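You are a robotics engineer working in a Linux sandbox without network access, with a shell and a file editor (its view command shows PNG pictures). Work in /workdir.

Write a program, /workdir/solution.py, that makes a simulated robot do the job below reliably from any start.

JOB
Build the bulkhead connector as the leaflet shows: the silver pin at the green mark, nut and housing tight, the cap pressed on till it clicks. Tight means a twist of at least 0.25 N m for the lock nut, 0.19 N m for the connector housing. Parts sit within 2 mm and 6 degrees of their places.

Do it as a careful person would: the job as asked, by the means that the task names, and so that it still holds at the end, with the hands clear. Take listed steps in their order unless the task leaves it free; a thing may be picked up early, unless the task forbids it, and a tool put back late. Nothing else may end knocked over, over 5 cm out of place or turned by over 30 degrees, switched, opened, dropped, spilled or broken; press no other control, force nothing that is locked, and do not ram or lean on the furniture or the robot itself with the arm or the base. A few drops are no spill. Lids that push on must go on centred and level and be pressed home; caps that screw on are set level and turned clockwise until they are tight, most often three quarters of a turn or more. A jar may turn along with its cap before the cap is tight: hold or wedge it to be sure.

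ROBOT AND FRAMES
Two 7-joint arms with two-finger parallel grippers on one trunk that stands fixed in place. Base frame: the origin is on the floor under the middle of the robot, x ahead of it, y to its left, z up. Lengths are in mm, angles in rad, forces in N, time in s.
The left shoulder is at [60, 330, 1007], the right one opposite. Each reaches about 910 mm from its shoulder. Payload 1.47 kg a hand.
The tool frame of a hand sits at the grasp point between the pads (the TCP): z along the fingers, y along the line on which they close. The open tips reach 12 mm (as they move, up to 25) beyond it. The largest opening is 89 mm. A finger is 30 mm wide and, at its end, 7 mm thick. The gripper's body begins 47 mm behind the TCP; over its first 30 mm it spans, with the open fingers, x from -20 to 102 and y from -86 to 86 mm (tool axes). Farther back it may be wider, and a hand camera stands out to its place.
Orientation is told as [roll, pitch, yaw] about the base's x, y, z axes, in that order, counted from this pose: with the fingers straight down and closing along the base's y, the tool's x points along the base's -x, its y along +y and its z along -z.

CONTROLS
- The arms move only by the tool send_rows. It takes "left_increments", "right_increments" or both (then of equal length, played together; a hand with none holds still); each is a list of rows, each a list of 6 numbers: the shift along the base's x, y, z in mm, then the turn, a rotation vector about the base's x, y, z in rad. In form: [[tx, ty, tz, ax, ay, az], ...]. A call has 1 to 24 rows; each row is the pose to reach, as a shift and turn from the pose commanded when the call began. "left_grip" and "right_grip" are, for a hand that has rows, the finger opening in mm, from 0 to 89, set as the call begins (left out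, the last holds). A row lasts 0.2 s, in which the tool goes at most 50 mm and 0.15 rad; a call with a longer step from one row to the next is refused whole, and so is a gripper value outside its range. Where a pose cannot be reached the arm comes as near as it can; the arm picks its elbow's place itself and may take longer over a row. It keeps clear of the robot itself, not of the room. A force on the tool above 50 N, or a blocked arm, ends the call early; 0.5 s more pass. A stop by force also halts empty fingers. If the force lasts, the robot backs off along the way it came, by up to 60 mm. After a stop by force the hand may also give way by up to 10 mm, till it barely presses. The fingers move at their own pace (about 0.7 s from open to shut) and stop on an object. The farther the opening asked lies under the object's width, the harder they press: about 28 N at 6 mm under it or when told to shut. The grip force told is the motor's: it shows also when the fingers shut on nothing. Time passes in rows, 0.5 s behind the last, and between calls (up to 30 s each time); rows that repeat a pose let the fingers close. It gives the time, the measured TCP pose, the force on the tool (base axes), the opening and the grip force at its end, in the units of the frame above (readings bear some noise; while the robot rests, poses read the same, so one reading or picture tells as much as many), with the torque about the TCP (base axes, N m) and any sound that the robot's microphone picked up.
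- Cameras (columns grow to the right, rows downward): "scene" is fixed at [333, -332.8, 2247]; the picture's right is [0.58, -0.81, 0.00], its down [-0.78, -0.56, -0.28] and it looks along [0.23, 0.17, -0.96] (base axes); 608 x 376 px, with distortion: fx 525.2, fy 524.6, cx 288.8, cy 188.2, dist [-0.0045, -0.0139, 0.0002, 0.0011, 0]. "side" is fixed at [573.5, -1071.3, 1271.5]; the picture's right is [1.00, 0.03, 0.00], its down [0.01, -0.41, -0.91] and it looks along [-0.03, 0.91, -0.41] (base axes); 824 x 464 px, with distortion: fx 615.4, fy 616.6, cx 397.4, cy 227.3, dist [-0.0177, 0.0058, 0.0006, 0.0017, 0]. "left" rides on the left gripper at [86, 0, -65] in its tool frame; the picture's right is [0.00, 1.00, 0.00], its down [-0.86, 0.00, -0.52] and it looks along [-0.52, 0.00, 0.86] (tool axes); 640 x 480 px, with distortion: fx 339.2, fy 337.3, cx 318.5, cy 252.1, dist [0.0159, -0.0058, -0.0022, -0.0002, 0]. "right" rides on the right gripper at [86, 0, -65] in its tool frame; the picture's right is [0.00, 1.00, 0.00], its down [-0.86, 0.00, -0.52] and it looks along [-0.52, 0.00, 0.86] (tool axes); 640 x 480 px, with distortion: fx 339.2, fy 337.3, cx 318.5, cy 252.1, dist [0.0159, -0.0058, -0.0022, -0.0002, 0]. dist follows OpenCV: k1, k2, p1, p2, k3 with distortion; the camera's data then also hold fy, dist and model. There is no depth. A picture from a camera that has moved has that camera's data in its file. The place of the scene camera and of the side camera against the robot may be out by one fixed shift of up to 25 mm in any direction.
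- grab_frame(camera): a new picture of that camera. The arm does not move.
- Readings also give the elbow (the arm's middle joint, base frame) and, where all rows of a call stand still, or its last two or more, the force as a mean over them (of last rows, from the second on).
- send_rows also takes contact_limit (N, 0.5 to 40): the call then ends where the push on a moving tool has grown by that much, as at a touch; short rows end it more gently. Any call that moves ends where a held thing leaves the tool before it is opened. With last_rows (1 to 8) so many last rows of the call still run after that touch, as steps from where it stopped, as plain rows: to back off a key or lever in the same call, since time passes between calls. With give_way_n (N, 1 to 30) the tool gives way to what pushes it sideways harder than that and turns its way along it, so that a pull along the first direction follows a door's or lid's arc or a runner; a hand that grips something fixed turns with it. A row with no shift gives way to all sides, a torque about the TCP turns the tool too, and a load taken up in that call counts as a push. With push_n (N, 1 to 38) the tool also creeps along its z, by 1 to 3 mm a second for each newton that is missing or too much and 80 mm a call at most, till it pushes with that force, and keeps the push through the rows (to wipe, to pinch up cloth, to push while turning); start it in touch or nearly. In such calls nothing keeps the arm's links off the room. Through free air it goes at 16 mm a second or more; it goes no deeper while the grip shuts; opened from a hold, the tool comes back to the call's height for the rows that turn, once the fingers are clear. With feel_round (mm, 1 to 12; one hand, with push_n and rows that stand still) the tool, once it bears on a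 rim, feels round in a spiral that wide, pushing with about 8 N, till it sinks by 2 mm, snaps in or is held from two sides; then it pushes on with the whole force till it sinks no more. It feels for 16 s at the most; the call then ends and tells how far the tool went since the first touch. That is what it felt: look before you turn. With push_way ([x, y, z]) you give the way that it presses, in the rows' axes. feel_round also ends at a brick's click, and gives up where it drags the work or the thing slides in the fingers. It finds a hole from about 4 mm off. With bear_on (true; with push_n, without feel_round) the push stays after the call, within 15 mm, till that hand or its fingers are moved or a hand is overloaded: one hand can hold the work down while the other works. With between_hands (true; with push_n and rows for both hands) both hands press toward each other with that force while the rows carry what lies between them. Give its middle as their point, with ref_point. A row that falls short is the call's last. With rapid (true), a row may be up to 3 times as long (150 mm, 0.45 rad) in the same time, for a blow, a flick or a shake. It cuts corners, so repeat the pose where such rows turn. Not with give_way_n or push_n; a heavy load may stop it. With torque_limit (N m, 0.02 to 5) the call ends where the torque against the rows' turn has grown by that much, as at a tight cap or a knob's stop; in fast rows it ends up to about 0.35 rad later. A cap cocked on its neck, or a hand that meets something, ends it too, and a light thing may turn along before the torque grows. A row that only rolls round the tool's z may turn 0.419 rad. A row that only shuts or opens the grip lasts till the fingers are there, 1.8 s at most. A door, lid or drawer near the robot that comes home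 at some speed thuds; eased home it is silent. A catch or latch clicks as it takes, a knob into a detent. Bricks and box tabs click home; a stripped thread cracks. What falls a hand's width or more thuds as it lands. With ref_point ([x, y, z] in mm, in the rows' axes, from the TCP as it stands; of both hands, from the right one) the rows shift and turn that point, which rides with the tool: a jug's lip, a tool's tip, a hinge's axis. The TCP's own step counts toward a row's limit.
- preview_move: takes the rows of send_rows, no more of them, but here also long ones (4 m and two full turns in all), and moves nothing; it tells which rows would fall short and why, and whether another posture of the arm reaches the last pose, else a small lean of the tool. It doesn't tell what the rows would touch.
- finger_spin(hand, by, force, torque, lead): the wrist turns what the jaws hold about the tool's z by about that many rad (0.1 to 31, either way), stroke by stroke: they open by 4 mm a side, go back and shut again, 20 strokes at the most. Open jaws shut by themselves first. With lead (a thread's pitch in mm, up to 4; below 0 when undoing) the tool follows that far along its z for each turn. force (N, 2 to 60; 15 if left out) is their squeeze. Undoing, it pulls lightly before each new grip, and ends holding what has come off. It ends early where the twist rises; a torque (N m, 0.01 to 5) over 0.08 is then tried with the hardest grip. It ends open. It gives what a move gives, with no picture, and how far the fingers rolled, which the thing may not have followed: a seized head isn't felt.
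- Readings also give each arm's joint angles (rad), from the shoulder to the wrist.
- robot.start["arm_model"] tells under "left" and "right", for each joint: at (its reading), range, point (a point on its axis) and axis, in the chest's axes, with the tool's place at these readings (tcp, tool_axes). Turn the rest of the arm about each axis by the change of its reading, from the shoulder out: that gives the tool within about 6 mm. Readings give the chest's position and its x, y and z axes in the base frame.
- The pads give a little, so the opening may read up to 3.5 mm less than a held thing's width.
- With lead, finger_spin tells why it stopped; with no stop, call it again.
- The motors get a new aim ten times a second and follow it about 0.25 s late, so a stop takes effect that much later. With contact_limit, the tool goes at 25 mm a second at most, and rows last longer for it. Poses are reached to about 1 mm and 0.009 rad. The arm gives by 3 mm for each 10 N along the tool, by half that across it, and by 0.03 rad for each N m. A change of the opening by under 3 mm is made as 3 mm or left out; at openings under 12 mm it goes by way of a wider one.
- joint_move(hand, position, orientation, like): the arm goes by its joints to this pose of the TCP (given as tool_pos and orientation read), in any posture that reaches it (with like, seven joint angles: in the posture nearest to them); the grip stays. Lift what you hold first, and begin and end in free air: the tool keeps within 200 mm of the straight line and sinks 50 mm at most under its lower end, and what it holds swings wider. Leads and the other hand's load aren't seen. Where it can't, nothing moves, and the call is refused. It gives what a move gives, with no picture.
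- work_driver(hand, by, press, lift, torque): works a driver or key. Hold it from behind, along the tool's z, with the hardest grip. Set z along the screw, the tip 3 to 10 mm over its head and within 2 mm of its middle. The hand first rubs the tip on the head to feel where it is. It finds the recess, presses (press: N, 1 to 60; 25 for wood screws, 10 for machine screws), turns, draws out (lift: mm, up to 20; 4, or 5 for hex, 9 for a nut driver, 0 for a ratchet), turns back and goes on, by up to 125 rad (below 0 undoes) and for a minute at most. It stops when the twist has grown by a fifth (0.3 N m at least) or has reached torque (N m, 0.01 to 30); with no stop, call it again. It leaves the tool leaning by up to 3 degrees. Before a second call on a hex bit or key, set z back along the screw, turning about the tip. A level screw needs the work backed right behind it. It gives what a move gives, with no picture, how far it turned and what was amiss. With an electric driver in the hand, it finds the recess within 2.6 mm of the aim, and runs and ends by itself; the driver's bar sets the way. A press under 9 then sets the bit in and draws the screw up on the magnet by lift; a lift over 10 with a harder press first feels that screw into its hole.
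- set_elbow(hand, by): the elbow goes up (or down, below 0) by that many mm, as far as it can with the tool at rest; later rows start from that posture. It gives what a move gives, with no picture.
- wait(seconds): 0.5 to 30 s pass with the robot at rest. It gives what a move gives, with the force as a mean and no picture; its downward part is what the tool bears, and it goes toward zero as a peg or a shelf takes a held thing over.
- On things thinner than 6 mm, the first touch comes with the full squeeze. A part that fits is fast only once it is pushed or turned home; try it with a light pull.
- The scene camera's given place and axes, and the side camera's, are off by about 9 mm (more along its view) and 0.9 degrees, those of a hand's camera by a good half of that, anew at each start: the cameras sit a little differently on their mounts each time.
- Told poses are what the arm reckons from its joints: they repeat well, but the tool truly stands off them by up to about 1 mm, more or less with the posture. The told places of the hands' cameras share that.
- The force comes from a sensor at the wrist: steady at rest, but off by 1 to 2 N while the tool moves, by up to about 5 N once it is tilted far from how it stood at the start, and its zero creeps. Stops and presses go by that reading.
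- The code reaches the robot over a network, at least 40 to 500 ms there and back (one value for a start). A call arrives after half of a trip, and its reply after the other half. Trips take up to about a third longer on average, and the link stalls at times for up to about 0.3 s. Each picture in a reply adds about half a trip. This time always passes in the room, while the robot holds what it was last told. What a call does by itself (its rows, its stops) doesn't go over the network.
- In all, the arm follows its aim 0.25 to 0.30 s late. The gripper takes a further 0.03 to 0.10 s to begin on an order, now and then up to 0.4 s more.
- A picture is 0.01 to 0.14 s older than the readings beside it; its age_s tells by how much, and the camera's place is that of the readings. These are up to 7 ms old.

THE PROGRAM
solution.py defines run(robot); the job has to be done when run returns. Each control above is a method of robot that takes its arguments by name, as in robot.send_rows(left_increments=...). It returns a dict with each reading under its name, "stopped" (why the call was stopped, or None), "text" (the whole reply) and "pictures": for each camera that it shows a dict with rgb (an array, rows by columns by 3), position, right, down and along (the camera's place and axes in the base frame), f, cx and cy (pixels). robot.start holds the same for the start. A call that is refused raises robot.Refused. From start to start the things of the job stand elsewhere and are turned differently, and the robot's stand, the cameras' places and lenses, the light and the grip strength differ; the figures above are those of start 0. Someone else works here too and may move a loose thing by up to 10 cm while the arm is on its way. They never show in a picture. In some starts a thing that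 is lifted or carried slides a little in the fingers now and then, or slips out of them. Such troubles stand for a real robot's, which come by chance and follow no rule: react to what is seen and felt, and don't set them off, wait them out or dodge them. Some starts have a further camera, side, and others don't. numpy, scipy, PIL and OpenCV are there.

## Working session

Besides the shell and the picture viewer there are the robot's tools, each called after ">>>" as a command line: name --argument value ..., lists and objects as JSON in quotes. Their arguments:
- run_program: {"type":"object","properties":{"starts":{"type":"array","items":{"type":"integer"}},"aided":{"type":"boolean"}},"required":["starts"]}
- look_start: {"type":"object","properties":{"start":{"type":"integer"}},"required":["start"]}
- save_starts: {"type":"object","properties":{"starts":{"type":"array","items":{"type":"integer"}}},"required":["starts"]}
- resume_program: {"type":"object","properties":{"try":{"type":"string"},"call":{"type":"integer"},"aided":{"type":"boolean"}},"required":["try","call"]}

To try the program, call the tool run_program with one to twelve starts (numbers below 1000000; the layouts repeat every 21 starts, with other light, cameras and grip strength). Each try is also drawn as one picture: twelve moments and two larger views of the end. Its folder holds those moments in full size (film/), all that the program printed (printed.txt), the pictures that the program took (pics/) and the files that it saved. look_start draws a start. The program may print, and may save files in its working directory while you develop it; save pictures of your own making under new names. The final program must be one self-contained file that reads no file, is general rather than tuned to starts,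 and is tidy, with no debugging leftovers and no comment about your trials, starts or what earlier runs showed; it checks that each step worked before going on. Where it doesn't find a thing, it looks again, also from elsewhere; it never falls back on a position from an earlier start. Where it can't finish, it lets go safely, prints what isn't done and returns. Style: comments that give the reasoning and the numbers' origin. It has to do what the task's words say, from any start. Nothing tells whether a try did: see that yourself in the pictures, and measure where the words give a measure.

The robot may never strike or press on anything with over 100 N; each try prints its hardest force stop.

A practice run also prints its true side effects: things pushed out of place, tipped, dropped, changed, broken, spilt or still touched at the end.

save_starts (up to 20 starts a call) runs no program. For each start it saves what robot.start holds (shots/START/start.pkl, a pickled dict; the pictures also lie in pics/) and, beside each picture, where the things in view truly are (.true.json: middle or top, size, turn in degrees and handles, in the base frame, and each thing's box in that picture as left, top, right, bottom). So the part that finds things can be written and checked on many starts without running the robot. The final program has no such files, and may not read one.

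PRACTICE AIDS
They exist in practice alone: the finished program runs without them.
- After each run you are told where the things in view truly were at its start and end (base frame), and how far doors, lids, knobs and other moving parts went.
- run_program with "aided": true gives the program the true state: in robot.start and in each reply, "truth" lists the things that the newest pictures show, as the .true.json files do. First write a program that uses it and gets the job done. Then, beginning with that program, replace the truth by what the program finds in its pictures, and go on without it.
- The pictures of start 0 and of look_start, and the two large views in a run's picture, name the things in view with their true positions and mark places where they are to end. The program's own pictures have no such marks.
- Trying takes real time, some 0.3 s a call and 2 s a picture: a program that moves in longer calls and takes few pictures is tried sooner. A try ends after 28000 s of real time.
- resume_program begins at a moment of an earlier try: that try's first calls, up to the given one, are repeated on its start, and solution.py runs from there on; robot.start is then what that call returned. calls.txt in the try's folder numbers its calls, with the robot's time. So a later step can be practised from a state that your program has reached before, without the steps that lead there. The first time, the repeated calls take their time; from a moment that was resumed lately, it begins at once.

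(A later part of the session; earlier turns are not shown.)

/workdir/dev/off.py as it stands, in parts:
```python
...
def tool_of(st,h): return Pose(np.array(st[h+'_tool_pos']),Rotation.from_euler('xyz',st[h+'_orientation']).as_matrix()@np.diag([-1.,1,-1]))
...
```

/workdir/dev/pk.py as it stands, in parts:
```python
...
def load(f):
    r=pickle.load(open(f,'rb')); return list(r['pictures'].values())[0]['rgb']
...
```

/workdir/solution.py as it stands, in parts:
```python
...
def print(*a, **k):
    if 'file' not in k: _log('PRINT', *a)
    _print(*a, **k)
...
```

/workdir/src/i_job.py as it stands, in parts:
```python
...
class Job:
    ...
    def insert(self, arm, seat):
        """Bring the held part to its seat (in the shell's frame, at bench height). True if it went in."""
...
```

```bash
cd /workdir && grep -E "SEEK|find_fallen| take |set_down|PRINT|resight|holes" runs/030_start6/log.txt | cut -c1-190; echo; tail -12 runs/030_start6/log.txt | cut -c1-220
```

```text
 take gasket left h-9 lean 19 -> h-23 lean 19 gap 4 [715.1 220.8 754. ] yaw 0.0 tilt 0.0 to [715.8  50.4 785.2] spare 133 85
  resight [714.7 220.3 754. ] yaw -0.0 tilt 0.0 [0.79] err [-0.3  0.3  0. ] dyaw 0.0 truetilt 0
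    l take t102 n2 [721.8 246.4 781.4] e [0. 0. 1.] h-10 F [-3.8  0.3  4.6] Mz 0.0 w 12.4 0.0 
PRINT FORCED gasket 0.0; looking again
  SEEK gasket trust True True fallen False [713.9 223.5 754. ] yaw -0.0 tilt 0.0 axis h77 err [-0.1  0.5  0. ] dyaw 0.0 truetilt 0 cpu 0
 take gasket left h-9 lean 19 -> h-23 lean 19 gap 4 [713.9 223.5 754. ] yaw -0.0 tilt 0.0 to [715.8  50.4 785.2] spare 135 85
  resight [713.2 222.8 754. ] yaw 0.0 tilt 0.0 [0.6] err [-0.8 -0.2  0. ] dyaw 0.0 truetilt 0
    l take t122 n2 [720.3 249.3 778.9] e [0.1 0.2 0.2] h-9 F [-1.4  0.2  0.5] Mz 0.02 w 12.4 0.0 
 take lock nut left h-0 lean 19 -> h-23 lean 19 gap 7 [783.7 324.7 740. ] yaw 0.0 tilt 0.0 to [713.7  50.5 776. ] spare 77 90
  resight [782.4 324.9 740. ] yaw 0.0 tilt 0.0 [0.68] err [-0.6  0.9 -0.5] dyaw 0.0 truetilt 0
 take lower insert right h56 lean 19 -> h22 lean 19 gap 7 [605.6  66.2 740. ] yaw -56.4 tilt 0.0 to [713.9  50.6 768. ] spare 128 50
  resight [604.8  65.8 740. ] yaw -56.5 tilt 0.0 [0.96] err [0.7 0.3 0.5] dyaw 0.5 truetilt 0
PRINT FORCED lower insert 0.0; looking again
  SEEK lower insert trust True True fallen False [606.1  68.3 740. ] yaw -58.6 tilt 0.0 axis h-77 err [-0.   0.8  0.5] dyaw 0.4 truetilt 0 cpu 1
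 take lower insert right h56 lean 19 -> h25 lean 19 gap 7 [606.1  68.3 740. ] yaw -58.6 tilt 0.0 to [713.9  50.6 768. ] spare 126 50
  resight [606.3  67.5 740. ] yaw -58.6 tilt 0.0 [0.88] err [0.2 0.1 0.5] dyaw 0.4 truetilt 0
 take silver pin right h6 lean 25 -> h-0 lean 25 gap 7 [ 735.9 -134.6  744.4] yaw 0.0 tilt 0.0 to [715.2  37.7 780. ] spare 126 63
  resight [ 735.5 -134.8  744.8] yaw 0.0 tilt 0.0 [0.78] err [0.5 0.2 0.3] dyaw 0.0 truetilt 0
  holes ['silver pin', None, None, None, None, None]
 take gold pin right h19 lean 19 -> h30 lean 19 gap 7 [735.9 -98.6 744.4] yaw 0.0 tilt 0.0 to [704.1  44.1 780. ] spare 93 59
  resight [735.9 -98.9 744.8] yaw 0.0 tilt 0.0 [0.84] err [0.9 0.1 0.8] dyaw 0.0 truetilt 0
  holes ['silver pin', None, None, None, None, 'gold pin']
 take gold pin left h-34 lean 25 -> h-30 lean 25 gap 7 [695.9 -98.6 744.4] yaw 0.0 tilt 0.0 to [704.1  56.4 780. ] spare 65 129
  resight [694.7 -98.2 744.7] yaw 0.0 tilt 0.0 [0.81] err [-0.3  0.8  0.7] dyaw 0.0 truetilt 0
PRINT FORCED gold pin 0.0; looking again
  SEEK gold pin trust True True fallen False [696.  -98.8 744. ] yaw 0.0 tilt 0.0 axis h0 err [-0.   0.2 -1. ] dyaw 0.0 truetilt 3 cpu 0
 take gold pin left h-34 lean 25 -> h-30 lean 25 gap 7 [696.  -98.8 744. ] yaw 0.0 tilt 0.0 to [704.1  56.4 780. ] spare 64 129
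  resight [694.6 -98.3 744.3] yaw 0.0 tilt 0.0 [0.79] err [-1.4  0.7 -0.7] dyaw 0.0 truetilt 3
  holes ['silver pin', None, None, None, 'gold pin', 'gold pin']
 take gold pin left h-36 lean 25 -> h-0 lean 25 gap 7 [ 695.9 -134.6  744.4] yaw 0.0 tilt 0.0 to [713.4  62.5 780. ] spare 44 115
  resight [ 694.8 -133.9  745.1] yaw 0.0 tilt 0.0 [0.8] err [-0.2  1.1  1.1] dyaw 0.0 truetilt 0
PRINT FORCED gold pin 0.1; looking again
  SEEK gold pin trust True True fallen False [ 696.2 -134.9  744. ] yaw 0.0 tilt 0.0 axis h0 err [1.2 0.1 0. ] dyaw 0.0 truetilt 0 cpu 0
 take gold pin left h-36 lean 25 -> h-0 lean 25 gap 7 [ 696.2 -134.9  744. ] yaw 0.0 tilt 0.0 to [713.4  62.5 780. ] spare 43 115
  resight [ 694.6 -133.7  744.6] yaw 0.0 tilt 0.0 [0.79] err [-0.4  1.3  0.6] dyaw 0.0 truetilt 0
  holes ['silver pin', None, None, 'gold pin', 'gold pin', 'gold pin']
 take gold pin right h3 lean 25 -> h60 lean 25 gap 7 [ 736.  -170.6  744.4] yaw 0.0 tilt 0.0 to [724.2  44.  780. ] spare 135 51
  resight [ 735.6 -170.3  745.3] yaw 0.0 tilt 0.0 [0.88] err [0.6 0.7 1.3] dyaw 0.0 truetilt 0
  holes ['silver pin', 'gold pin', None, 'gold pin', 'gold pin', 'gold pin']
 take gold pin right h-6 lean 25 -> h30 lean 25 gap 7 [ 696.  -170.6  744.4] yaw 0.0 tilt 0.0 to [725.9  56.  780. ] spare 169 60
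  resight [ 695.7 -170.2  745.2] yaw 0.0 tilt 0.0 [0.96] err [0.7 0.8 1.2] dyaw 0.0 truetilt 0
PRINT the gold pin slipped out of the fingers; looking again
  find_fallen 0.91 4 [768.7 -56.5 745.3] tilt 93
  find_fallen 2.69 8 [768.6 -56.9 745.4] tilt 94
  SEEK gold pin trust True True fallen True [734.1 -78.7 748.3] yaw -58.3 tilt 94.1 axis h32 err [0.6 0.1 0.4] dyaw 0.0 truetilt 94 cpu 3
 take gold pin right h32 lean 27 -> h122 lean 31 gap 7 [734.1 -78.7 748.3] yaw -58.3 tilt 94.1 to [ 601.9 -109.7  744.3] spare 38 125
    r take t708 n2 [791.6 -43.1 770. ] e [0.1 0.1 1. ] h32 F [-0.8  1.1  1.1] Mz -0.1 w 19.5 0.0 
  set_down [ 601.9 -109.7  744.3] yaw 32.3 tilt 90.0
  find_fallen 0.83 4 [581.4 -75.2 744.4] tilt 87
  find_fallen 3.46 8 [580.9 -74.3 744.4] tilt 89
  SEEK gold pin trust True True fallen True [ 602.8 -109.   743.7] yaw 32.7 tilt 89.1 axis h122 err [0.9 0.7 0.4] dyaw 0.0 truetilt 88 cpu 3
 take gold pin right h-58 lean 30 -> h124 lean -59 gap 7 [ 602.8 -109.   743.7] yaw 32.7 tilt 89.1 to [ 695.7 -171.   744. ] spare 140 106
    r take t797 n2 [566.  -49.5 769.6] e [0.3 0.1 0.9] h-58 F [-1.2 -0.4  4.6] Mz 0.0 w 20.4 0.1 
  set_down [ 695.7 -171.   744. ] yaw -123.0 tilt 0.0
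  SEEK gold pin trust True True fallen False [ 696.1 -170.9  744. ] yaw 0.0 tilt 0.0 axis h0 err [1.1 0.1 0. ] dyaw 0.0 truetilt 0 cpu 0
 take gold pin right h-6 lean 25 -> h30 lean 25 gap 7 [ 696.1 -170.9  744. ] yaw 0.0 tilt 0.0 to [725.9  56.  780. ] spare 169 60
  resight [ 696.  -170.9  744.7] yaw 0.0 tilt 0.0 [0.96] err [1.  0.1 0.7] dyaw 0.0 truetilt 0
PRINT the gold pin slipped out of the fingers; looking again
  find_fallen 1.11 4 [713.6 -24.5 765.6] tilt 123
  find_fallen 1.78 8 [713.9 -26.5 761.6] tilt 121
  SEEK gold pin trust False True fallen True [722.2 -60.7 740.6] yaw -166.6 tilt 59.2 axis h104 err [ 0.9 -0.5  0.6] dyaw 0.0 truetilt 62 cpu 3
 take gold pin right h-76 lean -25 -> h14 lean 6 gap 7 [722.2 -60.7 740.6] yaw -166.6 tilt 59.2 to [619.8 -40.3 744.3] spare 18 139
    r take t924 n2 [721.7 -55.2 769.6] e [0.2 0.1 1. ] h-77 F [-1.9 -0.4  1.4] Mz -0.09 w 20.4 0.1 
  set_down [619.8 -40.3 744.3] yaw -76.4 tilt 90.0
  find_fallen 1.19 4 [578.4 -50.8 743.7] tilt 89
  find_fallen 3.92 8 [579.3 -50.2 744.1] tilt 89
  SEEK gold pin trust True True fallen True [619.1 -40.3 743.5] yaw 103.8 tilt 89.1 axis h-166 err [0.3 0.8 0.1] dyaw 0.0 truetilt 88 cpu 3
 take gold pin right h14 lean 5 -> h104 lean 6 gap 7 [619.1 -40.3 743.5] yaw 103.8 tilt 89.1 to [570.2 -10.2 744.3] spare 136 136
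    r take t1006 n2 [599.7 -45.2 766.8] e [0.1 0.1 1. ] h14 F [-0.7 -0.2  1.7] Mz -0.01 w 19.5 0.0 
  set_down [570.2 -10.2 744.3] yaw -166.1 tilt 90.0
  find_fallen 1.07 4 [579.9 -49.2 745.1] tilt 92
  find_fallen 3.75 8 [579.9 -49.1 743.7] tilt 88
  SEEK gold pin trust True True fallen True [570.5  -9.2 742.6] yaw 13.2 tilt 88.4 axis h-77 err [ 0.9 -0.1 -0.3] dyaw 0.0 truetilt 88 cpu 3
 take gold pin right h103 lean 29 -> h124 lean -59 gap 7 [570.5  -9.2 742.6] yaw 13.2 tilt 88.4 to [ 696. -171.  744.] spare 154 106
    r take t1093 n2 [586.1 -77.  769.6] e [0.2 0.1 0.9] h103 F [-1.8 -0.9  1.8] Mz -0.08 w 20.4 0.0 
  set_down [ 696. -171.  744.] yaw 32.3 tilt 0.0
PRINT Stopped: row 8 steps farther than a row can; nothing moved. Not done: pins, seal disc, upper insert, housing, coding ring, cap.
  set_down [570.6  39.9 742.9] yaw 13.3 tilt 88.3

  SEEK gold pin trust True True fallen True [570.5  -9.2 742.6] yaw 13.2 tilt 88.4 axis h-77 err [ 0.9 -0.1 -0.3] dyaw 0.0 truetilt 88 cpu 3
 take gold pin right h103 lean 29 -> h124 lean -59 gap 7 [570.5  -9.2 742.6] yaw 13.2 tilt 88.4 to [ 696. -171.  744.] spare 154 106
    r lower t1092 n16 [585.9 -77.1 769.7] e [-0.6 -0.2  2.1] h103 F [-1.5 -0.7  0.9] Mz -0.06 w 19.9 0.0 
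    r take t1093 n2 [586.1 -77.  769.6] e [0.2 0.1 0.9] h103 F [-1.8 -0.9  1.8] Mz -0.08 w 20.4 0.0 
    r grip t1094 n1 [586.4 -77.  769.3] e [ 0.3  0.  -0.3] h103 F [-1.5 -0.6  3.3] Mz -0.06 w 5.7 26.3 
  set_down [ 696. -171.  744.] yaw 32.3 tilt 0.0
    r glide t1096 n8 [586.  -77.2 853.6] e [-0.4 -0.2 -2.2] h103 F [-0.8 -0.2 -2.4] Mz -0.08 w 5.7 25.9 
PRINT Stopped: row 8 steps farther than a row can; nothing moved. Not done: pins, seal disc, upper insert, housing, coding ring, cap.
  set_down [570.6  39.9 742.9] yaw 13.3 tilt 88.3
    r lower t1107 n18 [586.6 -27.7 769.4] e [0.  0.1 5.6] h103 F [-0.7  0.  -2. ] Mz -0.07 w 5.7 26.2 ['stopped in row 18 (right hand): F']
    r grip t1108 n1 [586.7 -27.7 769.7] e [0.1 0.  0.3] h103 F [-0.6  0.  -1.3] Mz -0.09 w 16.0 0.1 
END call 476 cpu 38
```

```bash
cd /workdir && sed -n '/STEP gasket/,$p' runs/030_start11/log.txt | grep -v "  look" | cut -c1-230; echo; sed -n '/STEP gasket/,$p' runs/030_start15/log.txt | grep -v "  look" | cut -c1-200 | head -50
```

```text
STEP gasket call 35 cpu 13
 take gasket left h-35 lean 19 -> h-28 lean 19 gap 4 [662.3 172.1 754. ] yaw 0.0 tilt 0.0 to [665.1   1.6 785.2] spare 160 109
  resight [661.8 171.3 754. ] yaw -0.0 tilt 0.0 [0.8] err [-0.2 -0.7  0. ] dyaw 0.0 truetilt 0
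    l lower t104 n14 [679.2 191.7 782.4] e [ 0.  -0.4  3. ] h-35 F [0.2 0.5 0.4] Mz -0.01 w 12.7 0.1 ['stopped in row 14 (left hand): F']
    l take t105 n2 [679.2 191.7 782.4] e [0. 0. 1.] h-35 F [0.  0.2 2.4] Mz -0.02 w 12.7 0.1 
    l grip t106 n1 [679.  191.5 781.4] e [-0.2 -0.2 -1. ] h-35 F [0.  0.  0.1] Mz -0.01 w 4.0 25.7 
    l _ t109 n4 [680.5 125.9 824.6] e [ 1.1  1.1 -0.7] h-32 F [0.7 0.1 0. ] Mz -0.01 w 4.0 25.2 
    l _ t111 n4 [679.1  73.2 825.6] e [-0.7 -1.2  0.4] h-31 F [ 0.4  0.  -0.2] Mz -0.01 w 16.0 0.0 
PRINT FORCED gasket 0.5; looking again
  SEEK gasket trust True True fallen False [668.2 105.  740. ] yaw -0.0 tilt 0.0 axis h-68 err [ 1.2  1.  -2. ] dyaw 0.0 truetilt 5 cpu 1
 take gasket left h-90 lean 19 -> h-28 lean 19 gap 4 [668.2 105.  740. ] yaw -0.0 tilt 0.0 to [665.1   1.6 785.2] spare 72 109
  resight None [0.35] 
PRINT the gasket is not where it was; looking again
  find_fallen 1.76 4 [667.6 104.  744.1] tilt 174
  find_fallen 3.60 8 [667.1 104.3 742.5] tilt 9
  SEEK gasket trust False True fallen True [667.2 104.6 740.6] yaw -34.0 tilt 9.2 axis h-115 err [ 0.1  0.3 -1.5] dyaw 0.0 truetilt 5 cpu 4
 take gasket left h-82 lean 11 -> h-40 lean 19 gap 4 [667.2 104.6 740.6] yaw -34.0 tilt 9.2 to [600. 325. 740.] spare 94 220
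    l lower t189 n16 [692.3 102.1 768.3] e [ 0.  -0.2  0.6] h-82 F [0.  0.3 1.2] Mz 0.0 w 12.7 0.2 
    l take t190 n2 [692.3 102.1 768.3] e [0. 0. 1.] h-82 F [-0.1 -0.1  2.7] Mz 0.01 w 12.7 0.0 
    l grip t191 n1 [692.3 101.9 768.3] e [ 0.  -0.2  0. ] h-82 F [-0.3 -0.6  2.6] Mz 0.0 w 4.8 26.5 
  set_down [600. 325. 740.] yaw 5.9 tilt 0.0
    l lower t203 n17 [619.9 343.2 768.1] e [-0.  -0.2  8. ] h-41 F [ 0.3 -0.2  0.1] Mz 0.0 w 4.4 26.2 ['stopped in row 15 (left hand): F']
    l grip t204 n1 [620.1 343.4 768.5] e [0.2 0.2 0.4] h-41 F [0.6 0.1 0.8] Mz 0.0 w 14.0 0.0 
  find_fallen 0.59 4 [599.8 325.3 740.8] tilt 172
  find_fallen 2.88 7 [599.8 325.1 741.3] tilt 179
  SEEK gasket trust True True fallen True [599.8 325.1 739.3] yaw -6.8 tilt 1.3 axis h156 err [-0.2  0.1 -0.7] dyaw 0.0 truetilt 0 cpu 4
 take gasket left h-41 lean 20 -> h-41 lean 19 gap 4 [599.8 325.1 739.3] yaw -6.8 tilt 1.3 to [600. 325. 740.] spare 224 220
    l lower t262 n14 [618.5 344.7 768.7] e [-0.1  0.4  3.8] h-40 F [ 0.2 -0.1  0.4] Mz 0.01 w 12.7 0.1 ['stopped in row 13 (left hand): F']
    l take t263 n2 [618.6 344.7 768.6] e [0.1 0.  0.9] h-40 F [0.  0.2 2.6] Mz -0.02 w 12.7 0.0 
    l grip t264 n1 [618.1 344.1 768.2] e [-0.5 -0.6 -0.4] h-40 F [ 0.3 -0.8  1.9] Mz 0.01 w 4.0 25.9 
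  set_down [600. 325. 740.] yaw -6.8 tilt 0.0
    l lower t273 n18 [619.8 343.8 768.1] e [ 0.5 -0.4  5.4] h-40 F [0.  0.2 0.5] Mz -0.01 w 4.0 25.7 ['stopped in row 17 (left hand): F']
    l grip t275 n1 [619.8 343.6 768.6] e [ 0.  -0.2  0.5] h-40 F [ 0.1 -0.6  0.9] Mz -0.01 w 14.0 0.0 
  unwind True left [650.2 470.  980. ] [-0.276, 0.325, 0.035, 1.634, 0.037, 1.011, -0.258] 
  unwind True left [650.1 470.1 980.4] [-0.278, 0.325, 0.035, 1.635, 0.038, 1.011, -0.258] 
  find_fallen 0.65 4 [598.4 326.7 740.2] tilt 172
  find_fallen 2.90 7 [598.4 326.1 741.2] tilt 1
  SEEK gasket trust True True fallen True [598.4 326.1 739.2] yaw -37.3 tilt 1.3 axis h176 err [-0.6  0.1 -0.8] dyaw 0.0 truetilt 0 cpu 5
 take gasket left h-41 lean 20 -> h-40 lean 19 gap 4 [598.4 326.1 739.2] yaw -37.3 tilt 1.3 to [600. 325. 740.] spare 226 220
    l lower t343 n14 [617.2 345.  768.6] e [ 0.  -0.1  3.7] h-40 F [0.  0.2 0.6] Mz -0.01 w 12.3 0.1 ['stopped in row 14 (left hand): F']
    l take t344 n2 [617.3 345.  768.6] e [0.1 0.  1. ] h-40 F [0.2 0.2 2.1] Mz -0.02 w 12.3 0.1 
    l grip t345 n1 [616.5 344.2 768.1] e [-0.8 -0.8 -0.5] h-40 F [-1.  -0.6  2.6] Mz -0.02 w 4.4 25.7 
  set_down [600. 325. 740.] yaw -37.3 tilt 0.0
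    l glide t348 n5 [619.9 344.4 788.4] e [ 0.3  0.3 -0.1] h-41 F [ 0.1  0.  -0.3] Mz -0.01 w 0.0 23.0 ['stopped in row 5 (left hand): the held thing left the tool; the commanded pose is now the measured one']
PRINT the gasket slipped out of the fingers; looking again
  find_fallen 0.64 4 [596.4 330.5 740.9] tilt 172
  find_fallen 3.00 7 [596.4 330.3 740.9] tilt 2
  SEEK gasket trust False True fallen True [596.4 330.3 738.9] yaw 1.6 tilt 1.6 axis h174 err [-0.6  0.3 -1.1] dyaw 0.0 truetilt 0 cpu 4
 take gasket left h40 lean 20 -> h42 lean 19 gap 4 [596.4 330.3 738.9] yaw 1.6 tilt 1.6 to [580. 350. 740.] spare 230 239
    l lower t407 n14 [614.9 311.9 768.8] e [0.  0.6 3.9] h41 F [-0.4  0.1  0.4] Mz -0.01 w 12.7 0.0 ['stopped in row 13 (left hand): F']
    l take t408 n2 [615.  311.8 768.7] e [ 0.1 -0.1  0.9] h41 F [-0.6  0.2  2.2] Mz -0.02 w 12.7 0.5 
    l grip t409 n1 [614.3 311.9 768.4] e [-0.7  0.1 -0.3] h40 F [0.3 1.2 2. ] Mz -0.03 w 4.0 25.9 
  set_down [580. 350. 740.] yaw 3.6 tilt 0.0
    l lower t419 n18 [600.  331.4 768.1] e [ 0.2 -0.2  5.2] h42 F [-0.3 -0.5  0.4] Mz 0.01 w 4.0 26.1 ['stopped in row 18 (left hand): F']
    l grip t420 n1 [600.1 331.3 768.6] e [ 0.1 -0.1  0.5] h42 F [ 0.4 -0.3  1. ] Mz 0.0 w 14.0 0.1 
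  find_fallen 0.64 4 [578.3 350.2 740.1] tilt 6
  find_fallen 3.03 7 [578.5 349.5 741.1] tilt 1
  SEEK gasket trust True True fallen True [578.5 349.4 739.1] yaw -61.9 tilt 1.4 axis h164 err [-0.5  0.5 -0.9] dyaw 0.0 truetilt 0 cpu 5
 take gasket left h-48 lean 20 -> h42 lean 19 gap 4 [578.5 349.4 739.1] yaw -61.9 tilt 1.4 to [580. 350. 740.] spare 278 239
    l lower t478 n15 [559.5 330.1 768.8] e [0.  0.4 4.6] h-48 F [ 0.3 -0.1  0.4] Mz 0.0 w 12.7 0.1 ['stopped in row 12 (left hand): F']
    l take t479 n2 [559.6 330.1 768.7] e [0.1 0.  0.9] h-48 F [-0.1 -0.2  2.4] Mz 0.0 w 12.7 0.3 
    l grip t480 n1 [559.5 329.8 768.1] e [-0.1 -0.3 -0.6] h-48 F [ 0.1 -0.2  2.4] Mz 0.01 w 4.4 25.9 
  set_down [580. 350. 740.] yaw 28.1 tilt 0.0
    l lower t493 n18 [600.2 331.5 768.2] e [ 0.4 -0.1  4.9] h42 F [-0.3 -0.3  0.8] Mz 0.02 w 4.0 25.9 ['stopped in row 18 (left hand): F']
    l grip t494 n1 [599.3 331.9 768.4] e [-0.9  0.4  0.2] h42 F [ 0.2 -0.6  0.9] Mz 0.01 w 14.0 0.0 
  SEEK gasket trust True True fallen False [578.3 348.1 740. ] yaw -0.0 tilt 0.0 axis h-37 err [0.3 0.1 0. ] dyaw 0.0 truetilt 0 cpu 1
 take gasket left h-38 lean 19 -> h-28 lean 19 gap 4 [578.3 348.1 740. ] yaw -0.0 tilt 0.0 to [665.1   1.6 785.2] spare 241 109
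  resight [577.4 347.  740. ] yaw 0.0 tilt 0.0 [0.68] err [-0.6 -1.   0. ] dyaw 0.0 truetilt 0
    l lower t509 n13 [596.  366.4 768.5] e [ 0.  -0.4  3.1] h-38 F [0.  0.  0.4] Mz 0.01 w 13.3 0.1 ['stopped in row 12 (left hand): F']
    l take t510 n2 [596.1 366.4 768.5] e [0.1 0.  1. ] h-38 F [-0.4  0.3  2.7] Mz 0.0 w 13.3 0.1 
    l grip t511 n1 [596.2 366.9 768.1] e [ 0.1  0.5 -0.4] h-38 F [0.2 0.4 2.6] Mz 0.0 w 4.0 26.0 
  unwind False left [649.8 470.5 980.3] [2.007, -0.62, -1.974, 1.599, -0.606, 1.147, 0.124] 
  unwind False left [649.8 470.5 980.3] [2.007, -0.62, -1.974, 1.599, -0.606, 1.147, 0.124] 
  unwind False left [649.8 469.9 979.6] [2.009, -0.618, -1.977, 1.599, -0.599, 1.145, 0.12] 
  unwind False left [649.8 469.9 979.6] [2.009, -0.618, -1.977, 1.599, -0.599, 1.145, 0.12] 
  unwind False left [650.1 469.5 980.5] [2.007, -0.623, -1.967, 1.599, -0.616, 1.15, 0.131] 
  unwind False left [650.1 469.5 980.5] [2.007, -0.623, -1.967, 1.599, -0.616, 1.15, 0.131] 
PRINT Stopped: the left arm does not get to [680.  24. 825.]. Not done: gasket, lock nut, lower insert, pins, seal disc, upper insert, housing, coding ring, cap.
  set_down [579.7 400.  744.4] yaw 38.3 tilt 8.7
  unwind False left [650.5 469.7 979.8] [2.007, -0.628, -1.963, 1.597, -0.621, 1.152, 0.133] 
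  unwind False left [650.5 469.7 979.8] [2.007, -0.628, -1.963, 1.597, -0.621, 1.152, 0.133] 
  unwind False left [650.6 470.3 980.8] [2.012, -0.62, -1.979, 1.593, -0.6, 1.148, 0.12] 
  unwind False left [650.6 470.3 980.8] [2.012, -0.62, -1.979, 1.593, -0.6, 1.148, 0.12] 
  unwind False left [650.7 470.2 979.5] [2.016, -0.618, -1.981, 1.597, -0.607, 1.147, 0.131] 
  unwind False left [650.7 470.2 979.5] [2.016, -0.618, -1.981, 1.597, -0.607, 1.147, 0.131] 
  unwind False left [649.4 470.4 980.5] [2.011, -0.614, -1.977, 1.6, -0.606, 1.147, 0.129] 
END call 256 cpu 40

STEP gasket call 36 cpu 14
 take gasket left h-30 lean 19 -> h-25 lean 19 gap 4 [666.5 223.5 754. ] yaw 0.0 tilt 0.0 to [665.   50.1 785.2] spare 167 131
  resight [666.1 222.1 754. ] yaw -0.0 tilt 0.0 [0.63] err [-0.9  1.1  0. ] dyaw 0.0 truetilt 0
    l lower t98 n14 [681.8 244.8 782.4] e [0.1 0.5 3. ] h-30 F [0.  0.7 0.5] Mz -0.02 w 12.2 0.0 ['stopped in row 13 (left hand): F']
    l take t100 n2 [681.9 244.5 782.4] e [ 0.1 -0.3  1. ] h-30 F [-1.   2.3  2.6] Mz -0.03 w 12.2 0.1 
    l grip t100 n1 [681.5 243.8 781.2] e [-0.4 -0.7 -1.2] h-30 F [-0.2  0.   0.4] Mz -0.01 w 3.8 25.6 
    l _ t104 n5 [680.4 159.5 824.3] e [ 0.4  0.7 -1. ] h-28 F [-0.2  0.7  0.3] Mz -0.03 w 3.8 25.7 
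    l _ t106 n4 [679.  107.3 825.8] e [-0.2 -0.4  0.6] h-26 F [-0.4  0.3  0.2] Mz 0.0 w 16.1 0.1 
PRINT FORCED gasket 0.6; looking again
  find_fallen 2.18 4 [664.6 127.3 756.6] tilt 36
  find_fallen 3.88 8 [664.4 127.7 757.2] tilt 35
  SEEK gasket trust True True fallen True [664.4 126.6 755.6] yaw -13.7 tilt 35.4 axis h91 err [ 0.4  0.7 -0.8] dyaw 0.0 truetilt 34 cpu 5
 take gasket left h91 lean -10 -> h39 lean 25 gap 4 [664.4 126.6 755.6] yaw -13.7 tilt 35.4 to [620. 325. 740.] spare 79 215
    l lower t173 n33 [690.8 144.7 776.1] e [-0.2  0.5  0.3] h91 F [-0.3  0.2  0.4] Mz 0.01 w 12.2 0.0 
    l take t174 n2 [691.1 144.6 775. ] e [ 0.3 -0.1 -0.1] h91 F [-0.2  0.4  0.3] Mz 0.01 w 12.2 0.1 
    l grip t175 n1 [691.3 144.1 776.5] e [ 0.2 -0.5  1.5] h91 F [ 0.2 -1.2  2.9] Mz 0.03 w 4.9 25.9 
  set_down [620. 325. 740.] yaw -68.8 tilt 0.0
    l lower t187 n18 [638.2 305.2 769.2] e [-0.3  0.1  8.3] h39 F [0.1 0.3 0.7] Mz -0.01 w 4.9 25.9 ['stopped in row 16 (left hand): F']
    l grip t188 n1 [638.  306.  769.5] e [-0.2  0.8  0.3] h39 F [ 0.8 -0.3  1.2] Mz 0.02 w 14.0 0.2 
  find_fallen 0.65 4 [619.6 326.3 740.5] tilt 6
  find_fallen 3.86 8 [620.1 326.  741.5] tilt 1
  SEEK gasket trust True True fallen True [620.2 326.  739.5] yaw 134.2 tilt 1.4 axis h164 err [-0.9  1.  -0.5] dyaw 0.0 truetilt 0 cpu 5
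 take gasket left h-41 lean 20 -> h-40 lean 19 gap 4 [620.2 326.  739.5] yaw 134.2 tilt 1.4 to [620. 325. 740.] spare 205 200
    l lower t248 n14 [639.  346.  769.1] e [0.1 0.9 4. ] h-40 F [-0.2  0.1  0.9] Mz -0.01 w 12.9 0.0 ['stopped in row 14 (left hand): F']
    l take t249 n2 [639.1 345.7 769. ] e [ 0.1 -0.3  0.9] h-40 F [-0.5  1.4  2.8] Mz -0.01 w 12.2 0.1 
    l grip t250 n1 [638.5 344.8 768.5] e [-0.6 -0.9 -0.5] h-40 F [-0.9 -0.9  2.4] Mz 0.01 w 4.5 25.6 
  set_down [620. 325. 740.] yaw 134.2 tilt 0.0
    l lower t260 n18 [640.2 344.3 768.6] e [0.9 0.2 5.9] h-40 F [-0.6  0.   1. ] Mz 0.01 w 3.8 25.5 ['stopped in row 18 (left hand): F']
    l grip t261 n1 [639.4 344.2 768.9] e [-0.8 -0.1  0.3] h-40 F [0.1 0.2 1.1] Mz 0.02 w 14.0 0.1 
  find_fallen 0.72 4 [617.8 327.7 741. ] tilt 174
  find_fallen 3.99 8 [618.3 327.5 741.6] tilt 179
  SEEK gasket trust True True fallen True [618.3 327.5 739.6] yaw -176.5 tilt 1.0 axis h154 err [-0.7  0.5 -0.4] dyaw 0.0 truetilt 0 cpu 5
 take gasket left h-40 lean 20 -> h-40 lean 19 gap 4 [618.3 327.5 739.6] yaw -176.5 tilt 1.0 to [620. 325. 740.] spare 205 200
    l lower t320 n14 [637.5 346.6 768.8] e [ 0.3 -0.2  3.7] h-40 F [-0.3  0.2  0.4] Mz 0.0 w 12.2 0.0 ['stopped in row 13 (left hand): F']
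    l take t322 n2 [637.6 346.6 768.8] e [0.1 0.  1. ] h-40 F [-0.6  0.1  2.3] Mz 0.02 w 12.2 0.2 
    l grip t322 n1 [637.2 346.8 768.4] e [-0.4  0.2 -0.4] h-40 F [-0.2 -1.1  2.3] Mz 0.01 w 3.8 25.5 
  set_down [620. 325. 740.] yaw -176.5 tilt 0.0
    l lower t332 n18 [639.5 344.4 768.2] e [0.1 0.3 5.6] h-40 F [-0.2  0.5  0.4] Mz -0.01 w 3.8 25.5 ['stopped in row 18 (left hand): F']
    l grip t333 n1 [639.5 344.2 768.6] e [ 0.  -0.2  0.4] h-40 F [0.  0.8 2. ] Mz -0.01 w 14.0 0.3 
  find_fallen 0.66 4 [617.4 327.1 741.8] tilt 173
  find_fallen 4.01 8 [617.7 326.9 741.3] tilt 179
  SEEK gasket trust True True fallen True [617.8 326.9 739.3] yaw 138.6 tilt 1.1 axis h174 err [-1.3  0.9 -0.7] dyaw 0.0 truetilt 0 cpu 5
 take gasket left h-41 lean 20 -> h-40 lean 19 gap 4 [617.8 326.9 739.3] yaw 138.6 tilt 1.1 to [620. 325. 740.] spare 207 200
    l lower t393 n14 [636.4 346.2 768.7] e [-0.1  0.2  3.7] h-41 F [-0.4  0.1  0.7] Mz 0.0 w 13.3 0.1 ['stopped in row 14 (left hand): F']
    l take t394 n2 [636.4 346.2 768.6] e [0.  0.  0.9] h-41 F [-0.2  0.3  2.6] Mz -0.02 w 13.3 0.1 
    l grip t395 n1 [636.2 346.2 768.2] e [-0.2  0.  -0.4] h-41 F [-1.  -0.5  2.2] Mz -0.01 w 3.8 25.7 
  set_down [620. 325. 740.] yaw 138.6 tilt 0.0
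    l lower t405 n18 [638.9 344.3 768.1] e [-0.1  0.   5.6] h-40 F [-0.7  0.4  1.2] Mz 0.0 w 3.8 25.6 ['stopped in row 18 (left hand): F']
    l grip t406 n1 [639.  344.3 768.6] e [0.1 0.  0.5] h-40 F [0.  0.3 1.8] Mz -0.01 w 14.0 0.0 
  find_fallen 0.75 4 [619.6 325.9 741.1] tilt 174
```

```bash
cd /workdir && cat > dev/joints.py <<'E'
import sys; sys.path.insert(0,'/workdir/dev')
from off import *
for f in sorted(glob.glob(f'runs/{sys.argv[1]}/v*.pkl'))[int(sys.argv[2]):int(sys.argv[3])]:
    r=pickle.load(open(f,'rb')); h=list(r['pictures'])[0]; st=r['state']; t=tool_of(st,h)
    print(os.path.basename(f)[:-4].ljust(26),h[0],t.at.round(),'h%4.0f lean%4.0f'%(t.yaw,np.degrees(np.arcsin(t.axes[2,0]))),np.array(st[h+'_joint angles']),np.round(st[h+'_elbow']))
E
python dev/joints.py 030_start11 0 70
```

```text
v001_survey_look_at        l [ 660.  350. 1040.] h  -0 lean  31 [-0.12  0.05  0.09  1.98  0.01  0.57 -0.04] [ 127.  334. 1297.]
v002_survey_look_at        l [ 660.  100. 1040.] h   0 lean  31 [ 0.21  0.22  0.23  1.76 -0.41  0.7   0.67] [ 169.  295. 1282.]
v003_survey_look_at        r [ 660. -150. 1040.] h  -0 lean  31 [ 0.16  0.15  0.18  1.85 -0.33  0.65  0.55] [ 153. -306. 1289.]
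v004_survey_look_at        r [ 660. -401. 1040.] h  -0 lean  31 [-0.15  0.07  0.02  1.97  0.13  0.57 -0.22] [ 131. -340. 1296.]
v005_survey_look_at        l [683.  89. 886.] h -21 lean  25 [ 0.18  0.5   0.21  1.77 -0.22  0.45  0.15] [ 241.  286. 1239.]
v006_survey_look_at        l [650. -13. 873.] h  41 lean  22 [ 0.76  0.78 -0.18  1.26 -0.29  1.04  1.49] [ 242.  171. 1180.]
v007_survey_look_at        l [684.  -9. 882.] h -28 lean   4 [ 0.4   0.94  0.2   0.91 -0.18  1.24  0.08] [ 302.  216. 1138.]
v008_survey_look_at        l [668.  22. 874.] h -99 lean  22 [-0.04  0.86  0.63  1.27 -0.1   1.03 -1.3 ] [ 311.  309. 1166.]
v009_survey_look_at        l [602. -64. 886.] h -36 lean  25 [ 0.46  0.5   0.19  1.78 -0.17  0.44  0.11] [ 223.  239. 1239.]
v010_survey_look_at        r [601.  64. 898.] h  36 lean  25 [ 0.41  0.49  0.24  1.76 -0.21  0.47  0.13] [ 222. -245. 1242.]
v011_survey_look_at        r [668. -21. 884.] h  98 lean  22 [-0.06  0.85  0.66  1.26 -0.12  1.04 -1.27] [ 309. -312. 1168.]
v012_survey_look_at        r [677.   7. 894.] h  29 lean   7 [ 0.36  0.82  0.23  1.1  -0.18  1.11  0.08] [ 289. -231. 1169.]
v013_survey_look_at        r [649.  15. 884.] h -42 lean  22 [ 0.74  0.77 -0.16  1.23 -0.29  1.08  1.49] [ 243. -173. 1181.]
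v014_survey_look_at        r [684. -88. 897.] h  22 lean  25 [ 0.18  0.48  0.21  1.77 -0.2   0.46  0.13] [ 237. -286. 1243.]
v015_survey_look_at        r [ 663. -179.  894.] h  13 lean  10 [ 0.09  0.46  0.18  1.69 -0.12  0.83  0.08] [ 235. -305. 1246.]
v016_gasket_take           l [679. 192. 808.] h -35 lean  19 [ 0.04  0.58  0.17  1.84  0.1   0.43 -0.52] [ 263.  313. 1224.]
v017_gasket_look_at        l [ 640.   72. 1028.] h   0 lean  31 [ 0.6   0.21 -0.14  1.8  -0.34  0.68  0.69] [ 155.  273. 1283.]
v018_gasket_take           l [695. 103. 794.] h -90 lean  19 [ 0.02  0.87  0.33  1.35  0.09  0.87 -1.4 ] [ 316.  307. 1157.]
v019_gasket_seek_fallen    l [ 660.  350. 1040.] h  -0 lean  31 [-0.09  0.05  0.05  1.98  0.02  0.57 -0.05] [ 127.  333. 1297.]
v020_gasket_seek_fallen    l [ 660.   99. 1040.] h  -0 lean  31 [ 0.24  0.22  0.2   1.75 -0.41  0.7   0.68] [ 169.  293. 1282.]
v021_gasket_seek_fallen    r [ 660. -150. 1040.] h  -0 lean  31 [ 0.15  0.16  0.19  1.84 -0.33  0.66  0.55] [ 154. -306. 1288.]
v022_gasket_seek_fallen    r [ 660. -400. 1040.] h  -0 lean  31 [-0.16  0.06  0.02  1.97  0.13  0.58 -0.22] [ 130. -340. 1296.]
v023_gasket_look_at        l [669. 110. 831.] h  80 lean   0 [ 0.4   0.75 -0.07  1.36  0.05  1.03  1.71] [ 281.  242. 1186.]
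v024_gasket_look_at        l [673. 103. 832.] h -20 lean   0 [ 0.19  0.79  0.24  1.32 -0.2   1.06  0.1 ] [ 296.  272. 1178.]
v025_gasket_look_at        l [664.  98. 831.] h-120 lean  -0 [-0.    0.82  0.55  1.34 -0.45  1.1  -1.5 ] [ 305.  303. 1173.]
v026_gasket_look_at        l [648. 112. 829.] h -21 lean  19 [ 0.19  0.51  0.17  1.9  -0.19  0.41  0.13] [ 243.  285. 1238.]
v027_gasket_look_at        l [ 580.  343. 1028.] h  -0 lean  31 [-0.65 -0.24  0.6   2.29  0.29  0.52 -0.24] [  55.  289. 1302.]
v028_gasket_seek_fallen    l [ 660.  349. 1040.] h  -0 lean  31 [-0.69  0.06  0.67  1.99 -0.04  0.56 -0.01] [ 127.  343. 1297.]
v029_gasket_seek_fallen    l [ 660.  100. 1040.] h   0 lean  31 [-0.26  0.29  0.77  1.74 -0.62  0.77  0.8 ] [ 186.  326. 1277.]
v030_gasket_seek_fallen    r [ 660. -149. 1040.] h  -0 lean  31 [ 0.21  0.15  0.13  1.85 -0.32  0.65  0.54] [ 152. -304. 1289.]
v031_gasket_seek_fallen    r [ 660. -401. 1040.] h  -0 lean  31 [-0.1   0.07 -0.04  1.97  0.13  0.57 -0.22] [ 131. -339. 1296.]
v032_gasket_look_at        l [599. 332. 828.] h 100 lean  -0 [-0.35  0.43  0.38  1.93 -0.2   0.82  1.87] [ 222.  369. 1253.]
v033_gasket_look_at        l [606. 325. 828.] h  -1 lean   0 [-0.61  0.53  0.69  1.89 -0.43  0.88  0.28] [ 229.  407. 1240.]
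v034_gasket_look_at        l [599. 319. 828.] h-100 lean   0 [-0.86  0.68  1.02  1.89 -0.7   0.98 -1.27] [ 228.  456. 1218.]
v035_gasket_look_at        l [ 581.  343. 1028.] h  -0 lean  31 [-0.17 -0.2   0.14  2.29  0.08  0.51 -0.09] [  54.  322. 1304.]
v036_gasket_seek_fallen    l [ 660.  350. 1041.] h  -0 lean  31 [-0.18  0.05  0.14  1.98  0.01  0.57 -0.05] [ 128.  334. 1297.]
v037_gasket_seek_fallen    l [ 660.  100. 1039.] h  -0 lean  31 [ 0.17  0.22  0.28  1.76 -0.43  0.71  0.69] [ 170.  297. 1282.]
v038_gasket_seek_fallen    r [ 660. -150. 1040.] h  -0 lean  31 [ 0.26  0.15  0.08  1.84 -0.3   0.65  0.53] [ 152. -302. 1289.]
v039_gasket_seek_fallen    r [ 660. -402. 1040.] h  -0 lean  31 [-0.05  0.07 -0.08  1.97  0.14  0.57 -0.23] [ 131. -338. 1296.]
v040_gasket_look_at        l [598. 333. 828.] h 100 lean   0 [ 0.09  0.4  -0.1   1.94  0.06  0.81  1.69] [ 222.  321. 1257.]
v041_gasket_look_at        l [605. 327. 827.] h  -0 lean  -0 [-0.18  0.43  0.21  1.9  -0.12  0.83  0.09] [ 228.  350. 1252.]
v042_gasket_look_at        l [597. 320. 828.] h-100 lean   0 [-0.44  0.45  0.5   1.94 -0.28  0.83 -1.54] [ 223.  379. 1251.]
v043_gasket_seek_fallen    l [ 660.  349. 1041.] h  -0 lean  31 [-0.39  0.05  0.37  1.98 -0.02  0.57 -0.02] [ 127.  338. 1297.]
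v044_gasket_seek_fallen    l [ 661.   99. 1039.] h   0 lean  31 [-0.01  0.24  0.47  1.75 -0.49  0.72  0.72] [ 176.  307. 1280.]
v045_gasket_seek_fallen    r [ 660. -150. 1040.] h  -0 lean  31 [ 0.29  0.15  0.04  1.85 -0.29  0.65  0.52] [ 151. -300. 1289.]
v046_gasket_seek_fallen    r [ 660. -402. 1041.] h  -0 lean  31 [-0.02  0.07 -0.12  1.96  0.14  0.58 -0.23] [ 131. -337. 1296.]
v047_gasket_look_at        l [595. 337. 828.] h 100 lean   0 [-0.12  0.39  0.12  1.94 -0.07  0.81  1.78] [ 220.  343. 1257.]
v048_gasket_look_at        l [603. 331. 828.] h   0 lean  -0 [-0.39  0.45  0.42  1.92 -0.24  0.83  0.17] [ 226.  374. 1250.]
v049_gasket_look_at        l [596. 323. 828.] h-100 lean  -0 [-0.66  0.52  0.75  1.93 -0.46  0.87 -1.42] [ 222.  411. 1243.]
v050_gasket_look_at        l [ 561.  331. 1028.] h   0 lean  31 [ 0.16 -0.27 -0.16  2.35 -0.08  0.52  0.06] [  34.  343. 1303.]
v051_gasket_seek_fallen    l [ 660.  350. 1041.] h  -0 lean  31 [ 0.16  0.05 -0.2   1.98  0.04  0.57 -0.06] [ 127.  330. 1297.]
v052_gasket_seek_fallen    l [ 660.   99. 1040.] h  -0 lean  31 [ 0.45  0.22 -0.03  1.76 -0.33  0.69  0.62] [ 163.  282. 1282.]
v053_gasket_seek_fallen    r [ 659. -149. 1040.] h  -0 lean  31 [ 0.33  0.15  0.01  1.85 -0.28  0.64  0.52] [ 151. -299. 1289.]
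v054_gasket_seek_fallen    r [ 660. -402. 1040.] h  -0 lean  31 [ 0.02  0.07 -0.15  1.96  0.15  0.58 -0.24] [ 132. -337. 1296.]
v055_gasket_look_at        l [576. 356. 828.] h 102 lean  -0 [ 0.34  0.37 -0.41  2.03  0.21  0.78  1.59] [ 208.  300. 1263.]
v056_gasket_look_at        l [584. 351. 827.] h   2 lean  -0 [ 0.08  0.36 -0.12  2.    0.07  0.79 -0.05] [ 213.  325. 1262.]
v057_gasket_look_at        l [578. 344. 827.] h -98 lean  -0 [-0.17  0.35  0.15  2.03 -0.08  0.78 -1.68] [ 207.  347. 1265.]
v058_gasket_look_at        l [ 562.  331. 1028.] h   0 lean  31 [ 1.15 -0.54 -1.03  2.3  -0.8   0.71  0.56] [  48.  466. 1272.]
v059_gasket_take           l [596. 368. 794.] h -38 lean  19 [ 1.89 -0.86 -2.    2.12 -0.98  0.58 -0.2 ] [ 180.  539. 1182.]
```

```bash
cd /workdir && python - <<'E'
import pickle,glob,numpy as np
J=[]
for f in glob.glob('runs/02[56]*/v*.pkl'):
    r=pickle.load(open(f,'rb')); h=list(r['pictures'])[0]; J.append(r['state'][h+'_joint angles'])
J=np.array(J); np.set_printoptions(precision=2,suppress=True)
print(len(J)); print(np.percentile(J,[0,1,5,50,95,99,100],axis=0))
E
tail -3 runs/030_start11/calls.txt | cut -c1-200
cat > solution.py <<'E'
def run(robot):
    import numpy as np
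    from scipy.spatial.transform import Rotation
    print(robot.start['left_joint angles'], robot.start['left_tool_pos'], robot.start['left_orientation'])
    pos, ori = robot.start['left_tool_pos'], robot.start['left_orientation']
    def jm(p, like):
        try:
            r = robot.joint_move(hand='left', position=list(p), orientation=list(ori), like=like); print('ok', r['left_joint angles'], r['left_elbow']); return True
        except robot.Refused as e: print('refused', e)
    E = [0, 0.35, 0, 1.6, 0, 1.0, 0]
    jm(pos, E)
    r = robot.set_elbow(hand='left', by=200); print(r['left_joint angles'], r['left_elbow'], r['text'][:200])
    if jm(pos, E): return
    if jm([560, 450, 1000], E): jm(pos, E)
E
```

```text
564
[[-2.62 -0.96 -2.05  0.8  -0.76  0.38 -2.  ]
 [-1.14 -0.58 -0.89  0.9  -0.68  0.39 -1.46]
 [-0.18  0.05 -0.62  1.07 -0.5   0.43 -1.21]
 [ 0.36  0.56  0.02  1.72 -0.06  0.59  0.06]
 [ 0.93  0.93  0.68  2.03  0.57  1.13  1.35]
 [ 1.15  1.1   1.38  2.23  0.81  1.23  1.56]
 [ 2.33  1.28  2.6   2.31  1.03  1.28  2.03]]
241 560.9 s send_rows
242 562.7 s send_rows
243 564.2 s send_rows
```

>>> resume_program --try "030_start11" --call 250

```text
refused: call: 1 to 243 in that try
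```

>>> resume_program --try "030_start11" --call 243

```text
start 11: the program ran to its end; ended at 564 s after 4 calls; force stops 0; side effects: bk gasket is still touched; picture: runs/031_start11/film.png
truly, at the start (base frame, mm): flange gasket middle [662.0, 172.0, 756.0], turned -93.0 degrees; lower insert middle [798.0, 46.0, 755.0], turned -55.0 degrees; earth pin middle [685.0, -185.0, 787.0], turned -90.0 degrees; contact pin middle [685.0, -221.0, 785.0], turned -90.0 degrees; contact pin middle [645.0, -149.0, 785.0], turned -90.0 degrees; contact pin middle [645.0, -185.0, 785.0], turned -90.0 degrees; contact pin middle [645.0, -221.0, 785.0], turned -90.0 degrees; contact pin middle [685.0, -149.0, 785.0], turned -90.0 degrees; seal disc middle [547.0, 270.0, 744.0], turned 108.0 degrees; upper insert middle [666.0, 289.0, 747.0], turned -172.0 degrees; coding ring middle [822.0, -159.0, 745.0], turned -105.0 degrees; lock nut middle [566.0, 157.0, 745.0], turned 64.0 degrees; connector housing middle [786.0, -56.0, 770.0], turned 146.0 degrees; dust cap middle [735.0, -319.0, 747.0], turned -122.0 degrees; connector shell middle [665.0, 0.0, 763.0], turned -90.0 degrees
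truly, at the end (base frame, mm): flange gasket middle [638.0, 443.0, 956.0], turned 66.0 degrees; lower insert middle [798.0, 46.0, 755.0], turned -55.0 degrees; earth pin middle [685.0, -185.0, 787.0], turned -90.0 degrees; contact pin middle [685.0, -221.0, 785.0], turned -90.0 degrees; contact pin middle [645.0, -149.0, 785.0], turned -90.0 degrees; contact pin middle [645.0, -185.0, 785.0], turned -90.0 degrees; contact pin middle [645.0, -221.0, 785.0], turned -90.0 degrees; contact pin middle [685.0, -149.0, 785.0], turned -90.0 degrees; seal disc middle [547.0, 270.0, 744.0], turned 108.0 degrees; upper insert middle [666.0, 289.0, 747.0], turned -172.0 degrees; coding ring middle [822.0, -159.0, 745.0], turned -105.0 degrees; lock nut middle [566.0, 157.0, 745.0], turned 64.0 degrees; connector housing middle [786.0, -56.0, 770.0], turned 146.0 degrees; dust cap middle [735.0, -319.0, 747.0], turned -122.0 degrees
[2.014, -0.62, -1.977, 1.595, -0.611, 1.152, 0.133] [650.1, 470.3, 980.1] [-0.004, 0.169, -3.139]
refused it found no way there; nothing moved
[2.302, -0.407, -2.426, 1.627, -0.269, 1.04, -0.077] [186.9, 421.2, 1259.9] time: 563.5
left_tool_pos: [649.4, 470.5, 980.1]
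left_orientation: [-0.002, 0.175, 3.136]
left_ft_force: [-0.2, 0.2, 0.2]
left_moment: [-0.02, -0.03, 0.01]
left_grip_width: 4.0
left_grip_force: 25.6
l
refused it found no way there; nothing moved
refused it found no way there; nothing moved
```

```bash
cd /workdir && cat > solution.py <<'E'
def run(robot):
    import numpy as np
    pos, ori = np.array(robot.start['left_tool_pos']), robot.start['left_orientation']
    def jm(p, like):
        try:
            r = robot.joint_move(hand='left', position=list(p), orientation=list(ori), like=like); print('ok', r['left_joint angles'], r['left_elbow']); return True
        except robot.Refused as e: print('refused', e)
    E = [0, 0.35, 0, 1.6, 0, 1.0, 0]
    for k in range(5):
        r = robot.set_elbow(hand='left', by=200); print(r['left_tool_pos'], r['left_joint angles'], r['left_elbow'])
        if jm(r['left_tool_pos'], E): break
        r = robot.send_rows(left_increments=[[-20,-5,0,0,0,0],[-40,-10,0,0,0,0],[-40,-10,0,0,0,0]])
    jm(pos, E)
E
```

```text
(no output)
```

>>> resume_program --try "030_start11" --call 243

```text
start 11: the program ran to its end; ended at 578 s after 16 calls; force stops 0; side effects: bk gasket is still touched; picture: runs/032_start11/film.png
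truly, at the start (base frame, mm): flange gasket middle [662.0, 172.0, 756.0], turned -93.0 degrees; lower insert middle [798.0, 46.0, 755.0], turned -55.0 degrees; earth pin middle [685.0, -185.0, 787.0], turned -90.0 degrees; contact pin middle [685.0, -221.0, 785.0], turned -90.0 degrees; contact pin middle [645.0, -149.0, 785.0], turned -90.0 degrees; contact pin middle [645.0, -185.0, 785.0], turned -90.0 degrees; contact pin middle [645.0, -221.0, 785.0], turned -90.0 degrees; contact pin middle [685.0, -149.0, 785.0], turned -90.0 degrees; seal disc middle [547.0, 270.0, 744.0], turned 108.0 degrees; upper insert middle [666.0, 289.0, 747.0], turned -172.0 degrees; coding ring middle [822.0, -159.0, 745.0], turned -105.0 degrees; lock nut middle [566.0, 157.0, 745.0], turned 64.0 degrees; connector housing middle [786.0, -56.0, 770.0], turned 146.0 degrees; dust cap middle [735.0, -319.0, 747.0], turned -122.0 degrees; connector shell middle [665.0, 0.0, 763.0], turned -90.0 degrees
truly, at the end (base frame, mm): flange gasket middle [638.0, 443.0, 955.0], turned 67.0 degrees; lower insert middle [798.0, 46.0, 755.0], turned -55.0 degrees; earth pin middle [685.0, -185.0, 787.0], turned -90.0 degrees; contact pin middle [685.0, -221.0, 785.0], turned -90.0 degrees; contact pin middle [645.0, -149.0, 785.0], turned -90.0 degrees; contact pin middle [645.0, -185.0, 785.0], turned -90.0 degrees; contact pin middle [645.0, -221.0, 785.0], turned -90.0 degrees; contact pin middle [685.0, -149.0, 785.0], turned -90.0 degrees; seal disc middle [547.0, 270.0, 744.0], turned 108.0 degrees; upper insert middle [666.0, 289.0, 747.0], turned -172.0 degrees; coding ring middle [822.0, -159.0, 745.0], turned -105.0 degrees; lock nut middle [566.0, 157.0, 745.0], turned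 64.0 degrees; connector housing middle [786.0, -56.0, 770.0], turned 146.0 degrees; dust cap middle [735.0, -319.0, 747.0], turned -122.0 degrees
[649.4, 470.0, 980.0] [2.309, -0.401, -2.436, 1.632, -0.26, 1.033, -0.079] [186.9, 419.2, 1260.9]
refused it found no way there; nothing moved
[609.6, 460.4, 980.3] [2.19, -0.248, -2.368, 1.824, -0.164, 0.97, -0.131] [153.1, 397.0, 1282.1]
refused it found no way there; nothing moved
[569.6, 450.2, 979.8] [2.086, -0.07, -2.316, 1.997, -0.014, 0.927, -0.232] [121.0, 360.1, 1297.0]
refused it found no way there; nothing moved
[529.6, 440.0, 980.3] [2.131, 0.119, -2.403, 2.145, 0.159, 0.918, -0.358] [92.1, 314.8, 1303.1]
refused it found no way there; nothing moved
[489.7, 430.3, 980.8] [2.142, 0.297, -2.443, 2.279, 0.3, 0.942, -0.471] [62.9, 272.1, 1299.0]
refused it found no way there; nothing moved
ok [-0.251, 0.328, 0.007, 1.625, 0.04, 1.026, -0.258] [199.9, 366.0, 1267.0]
```

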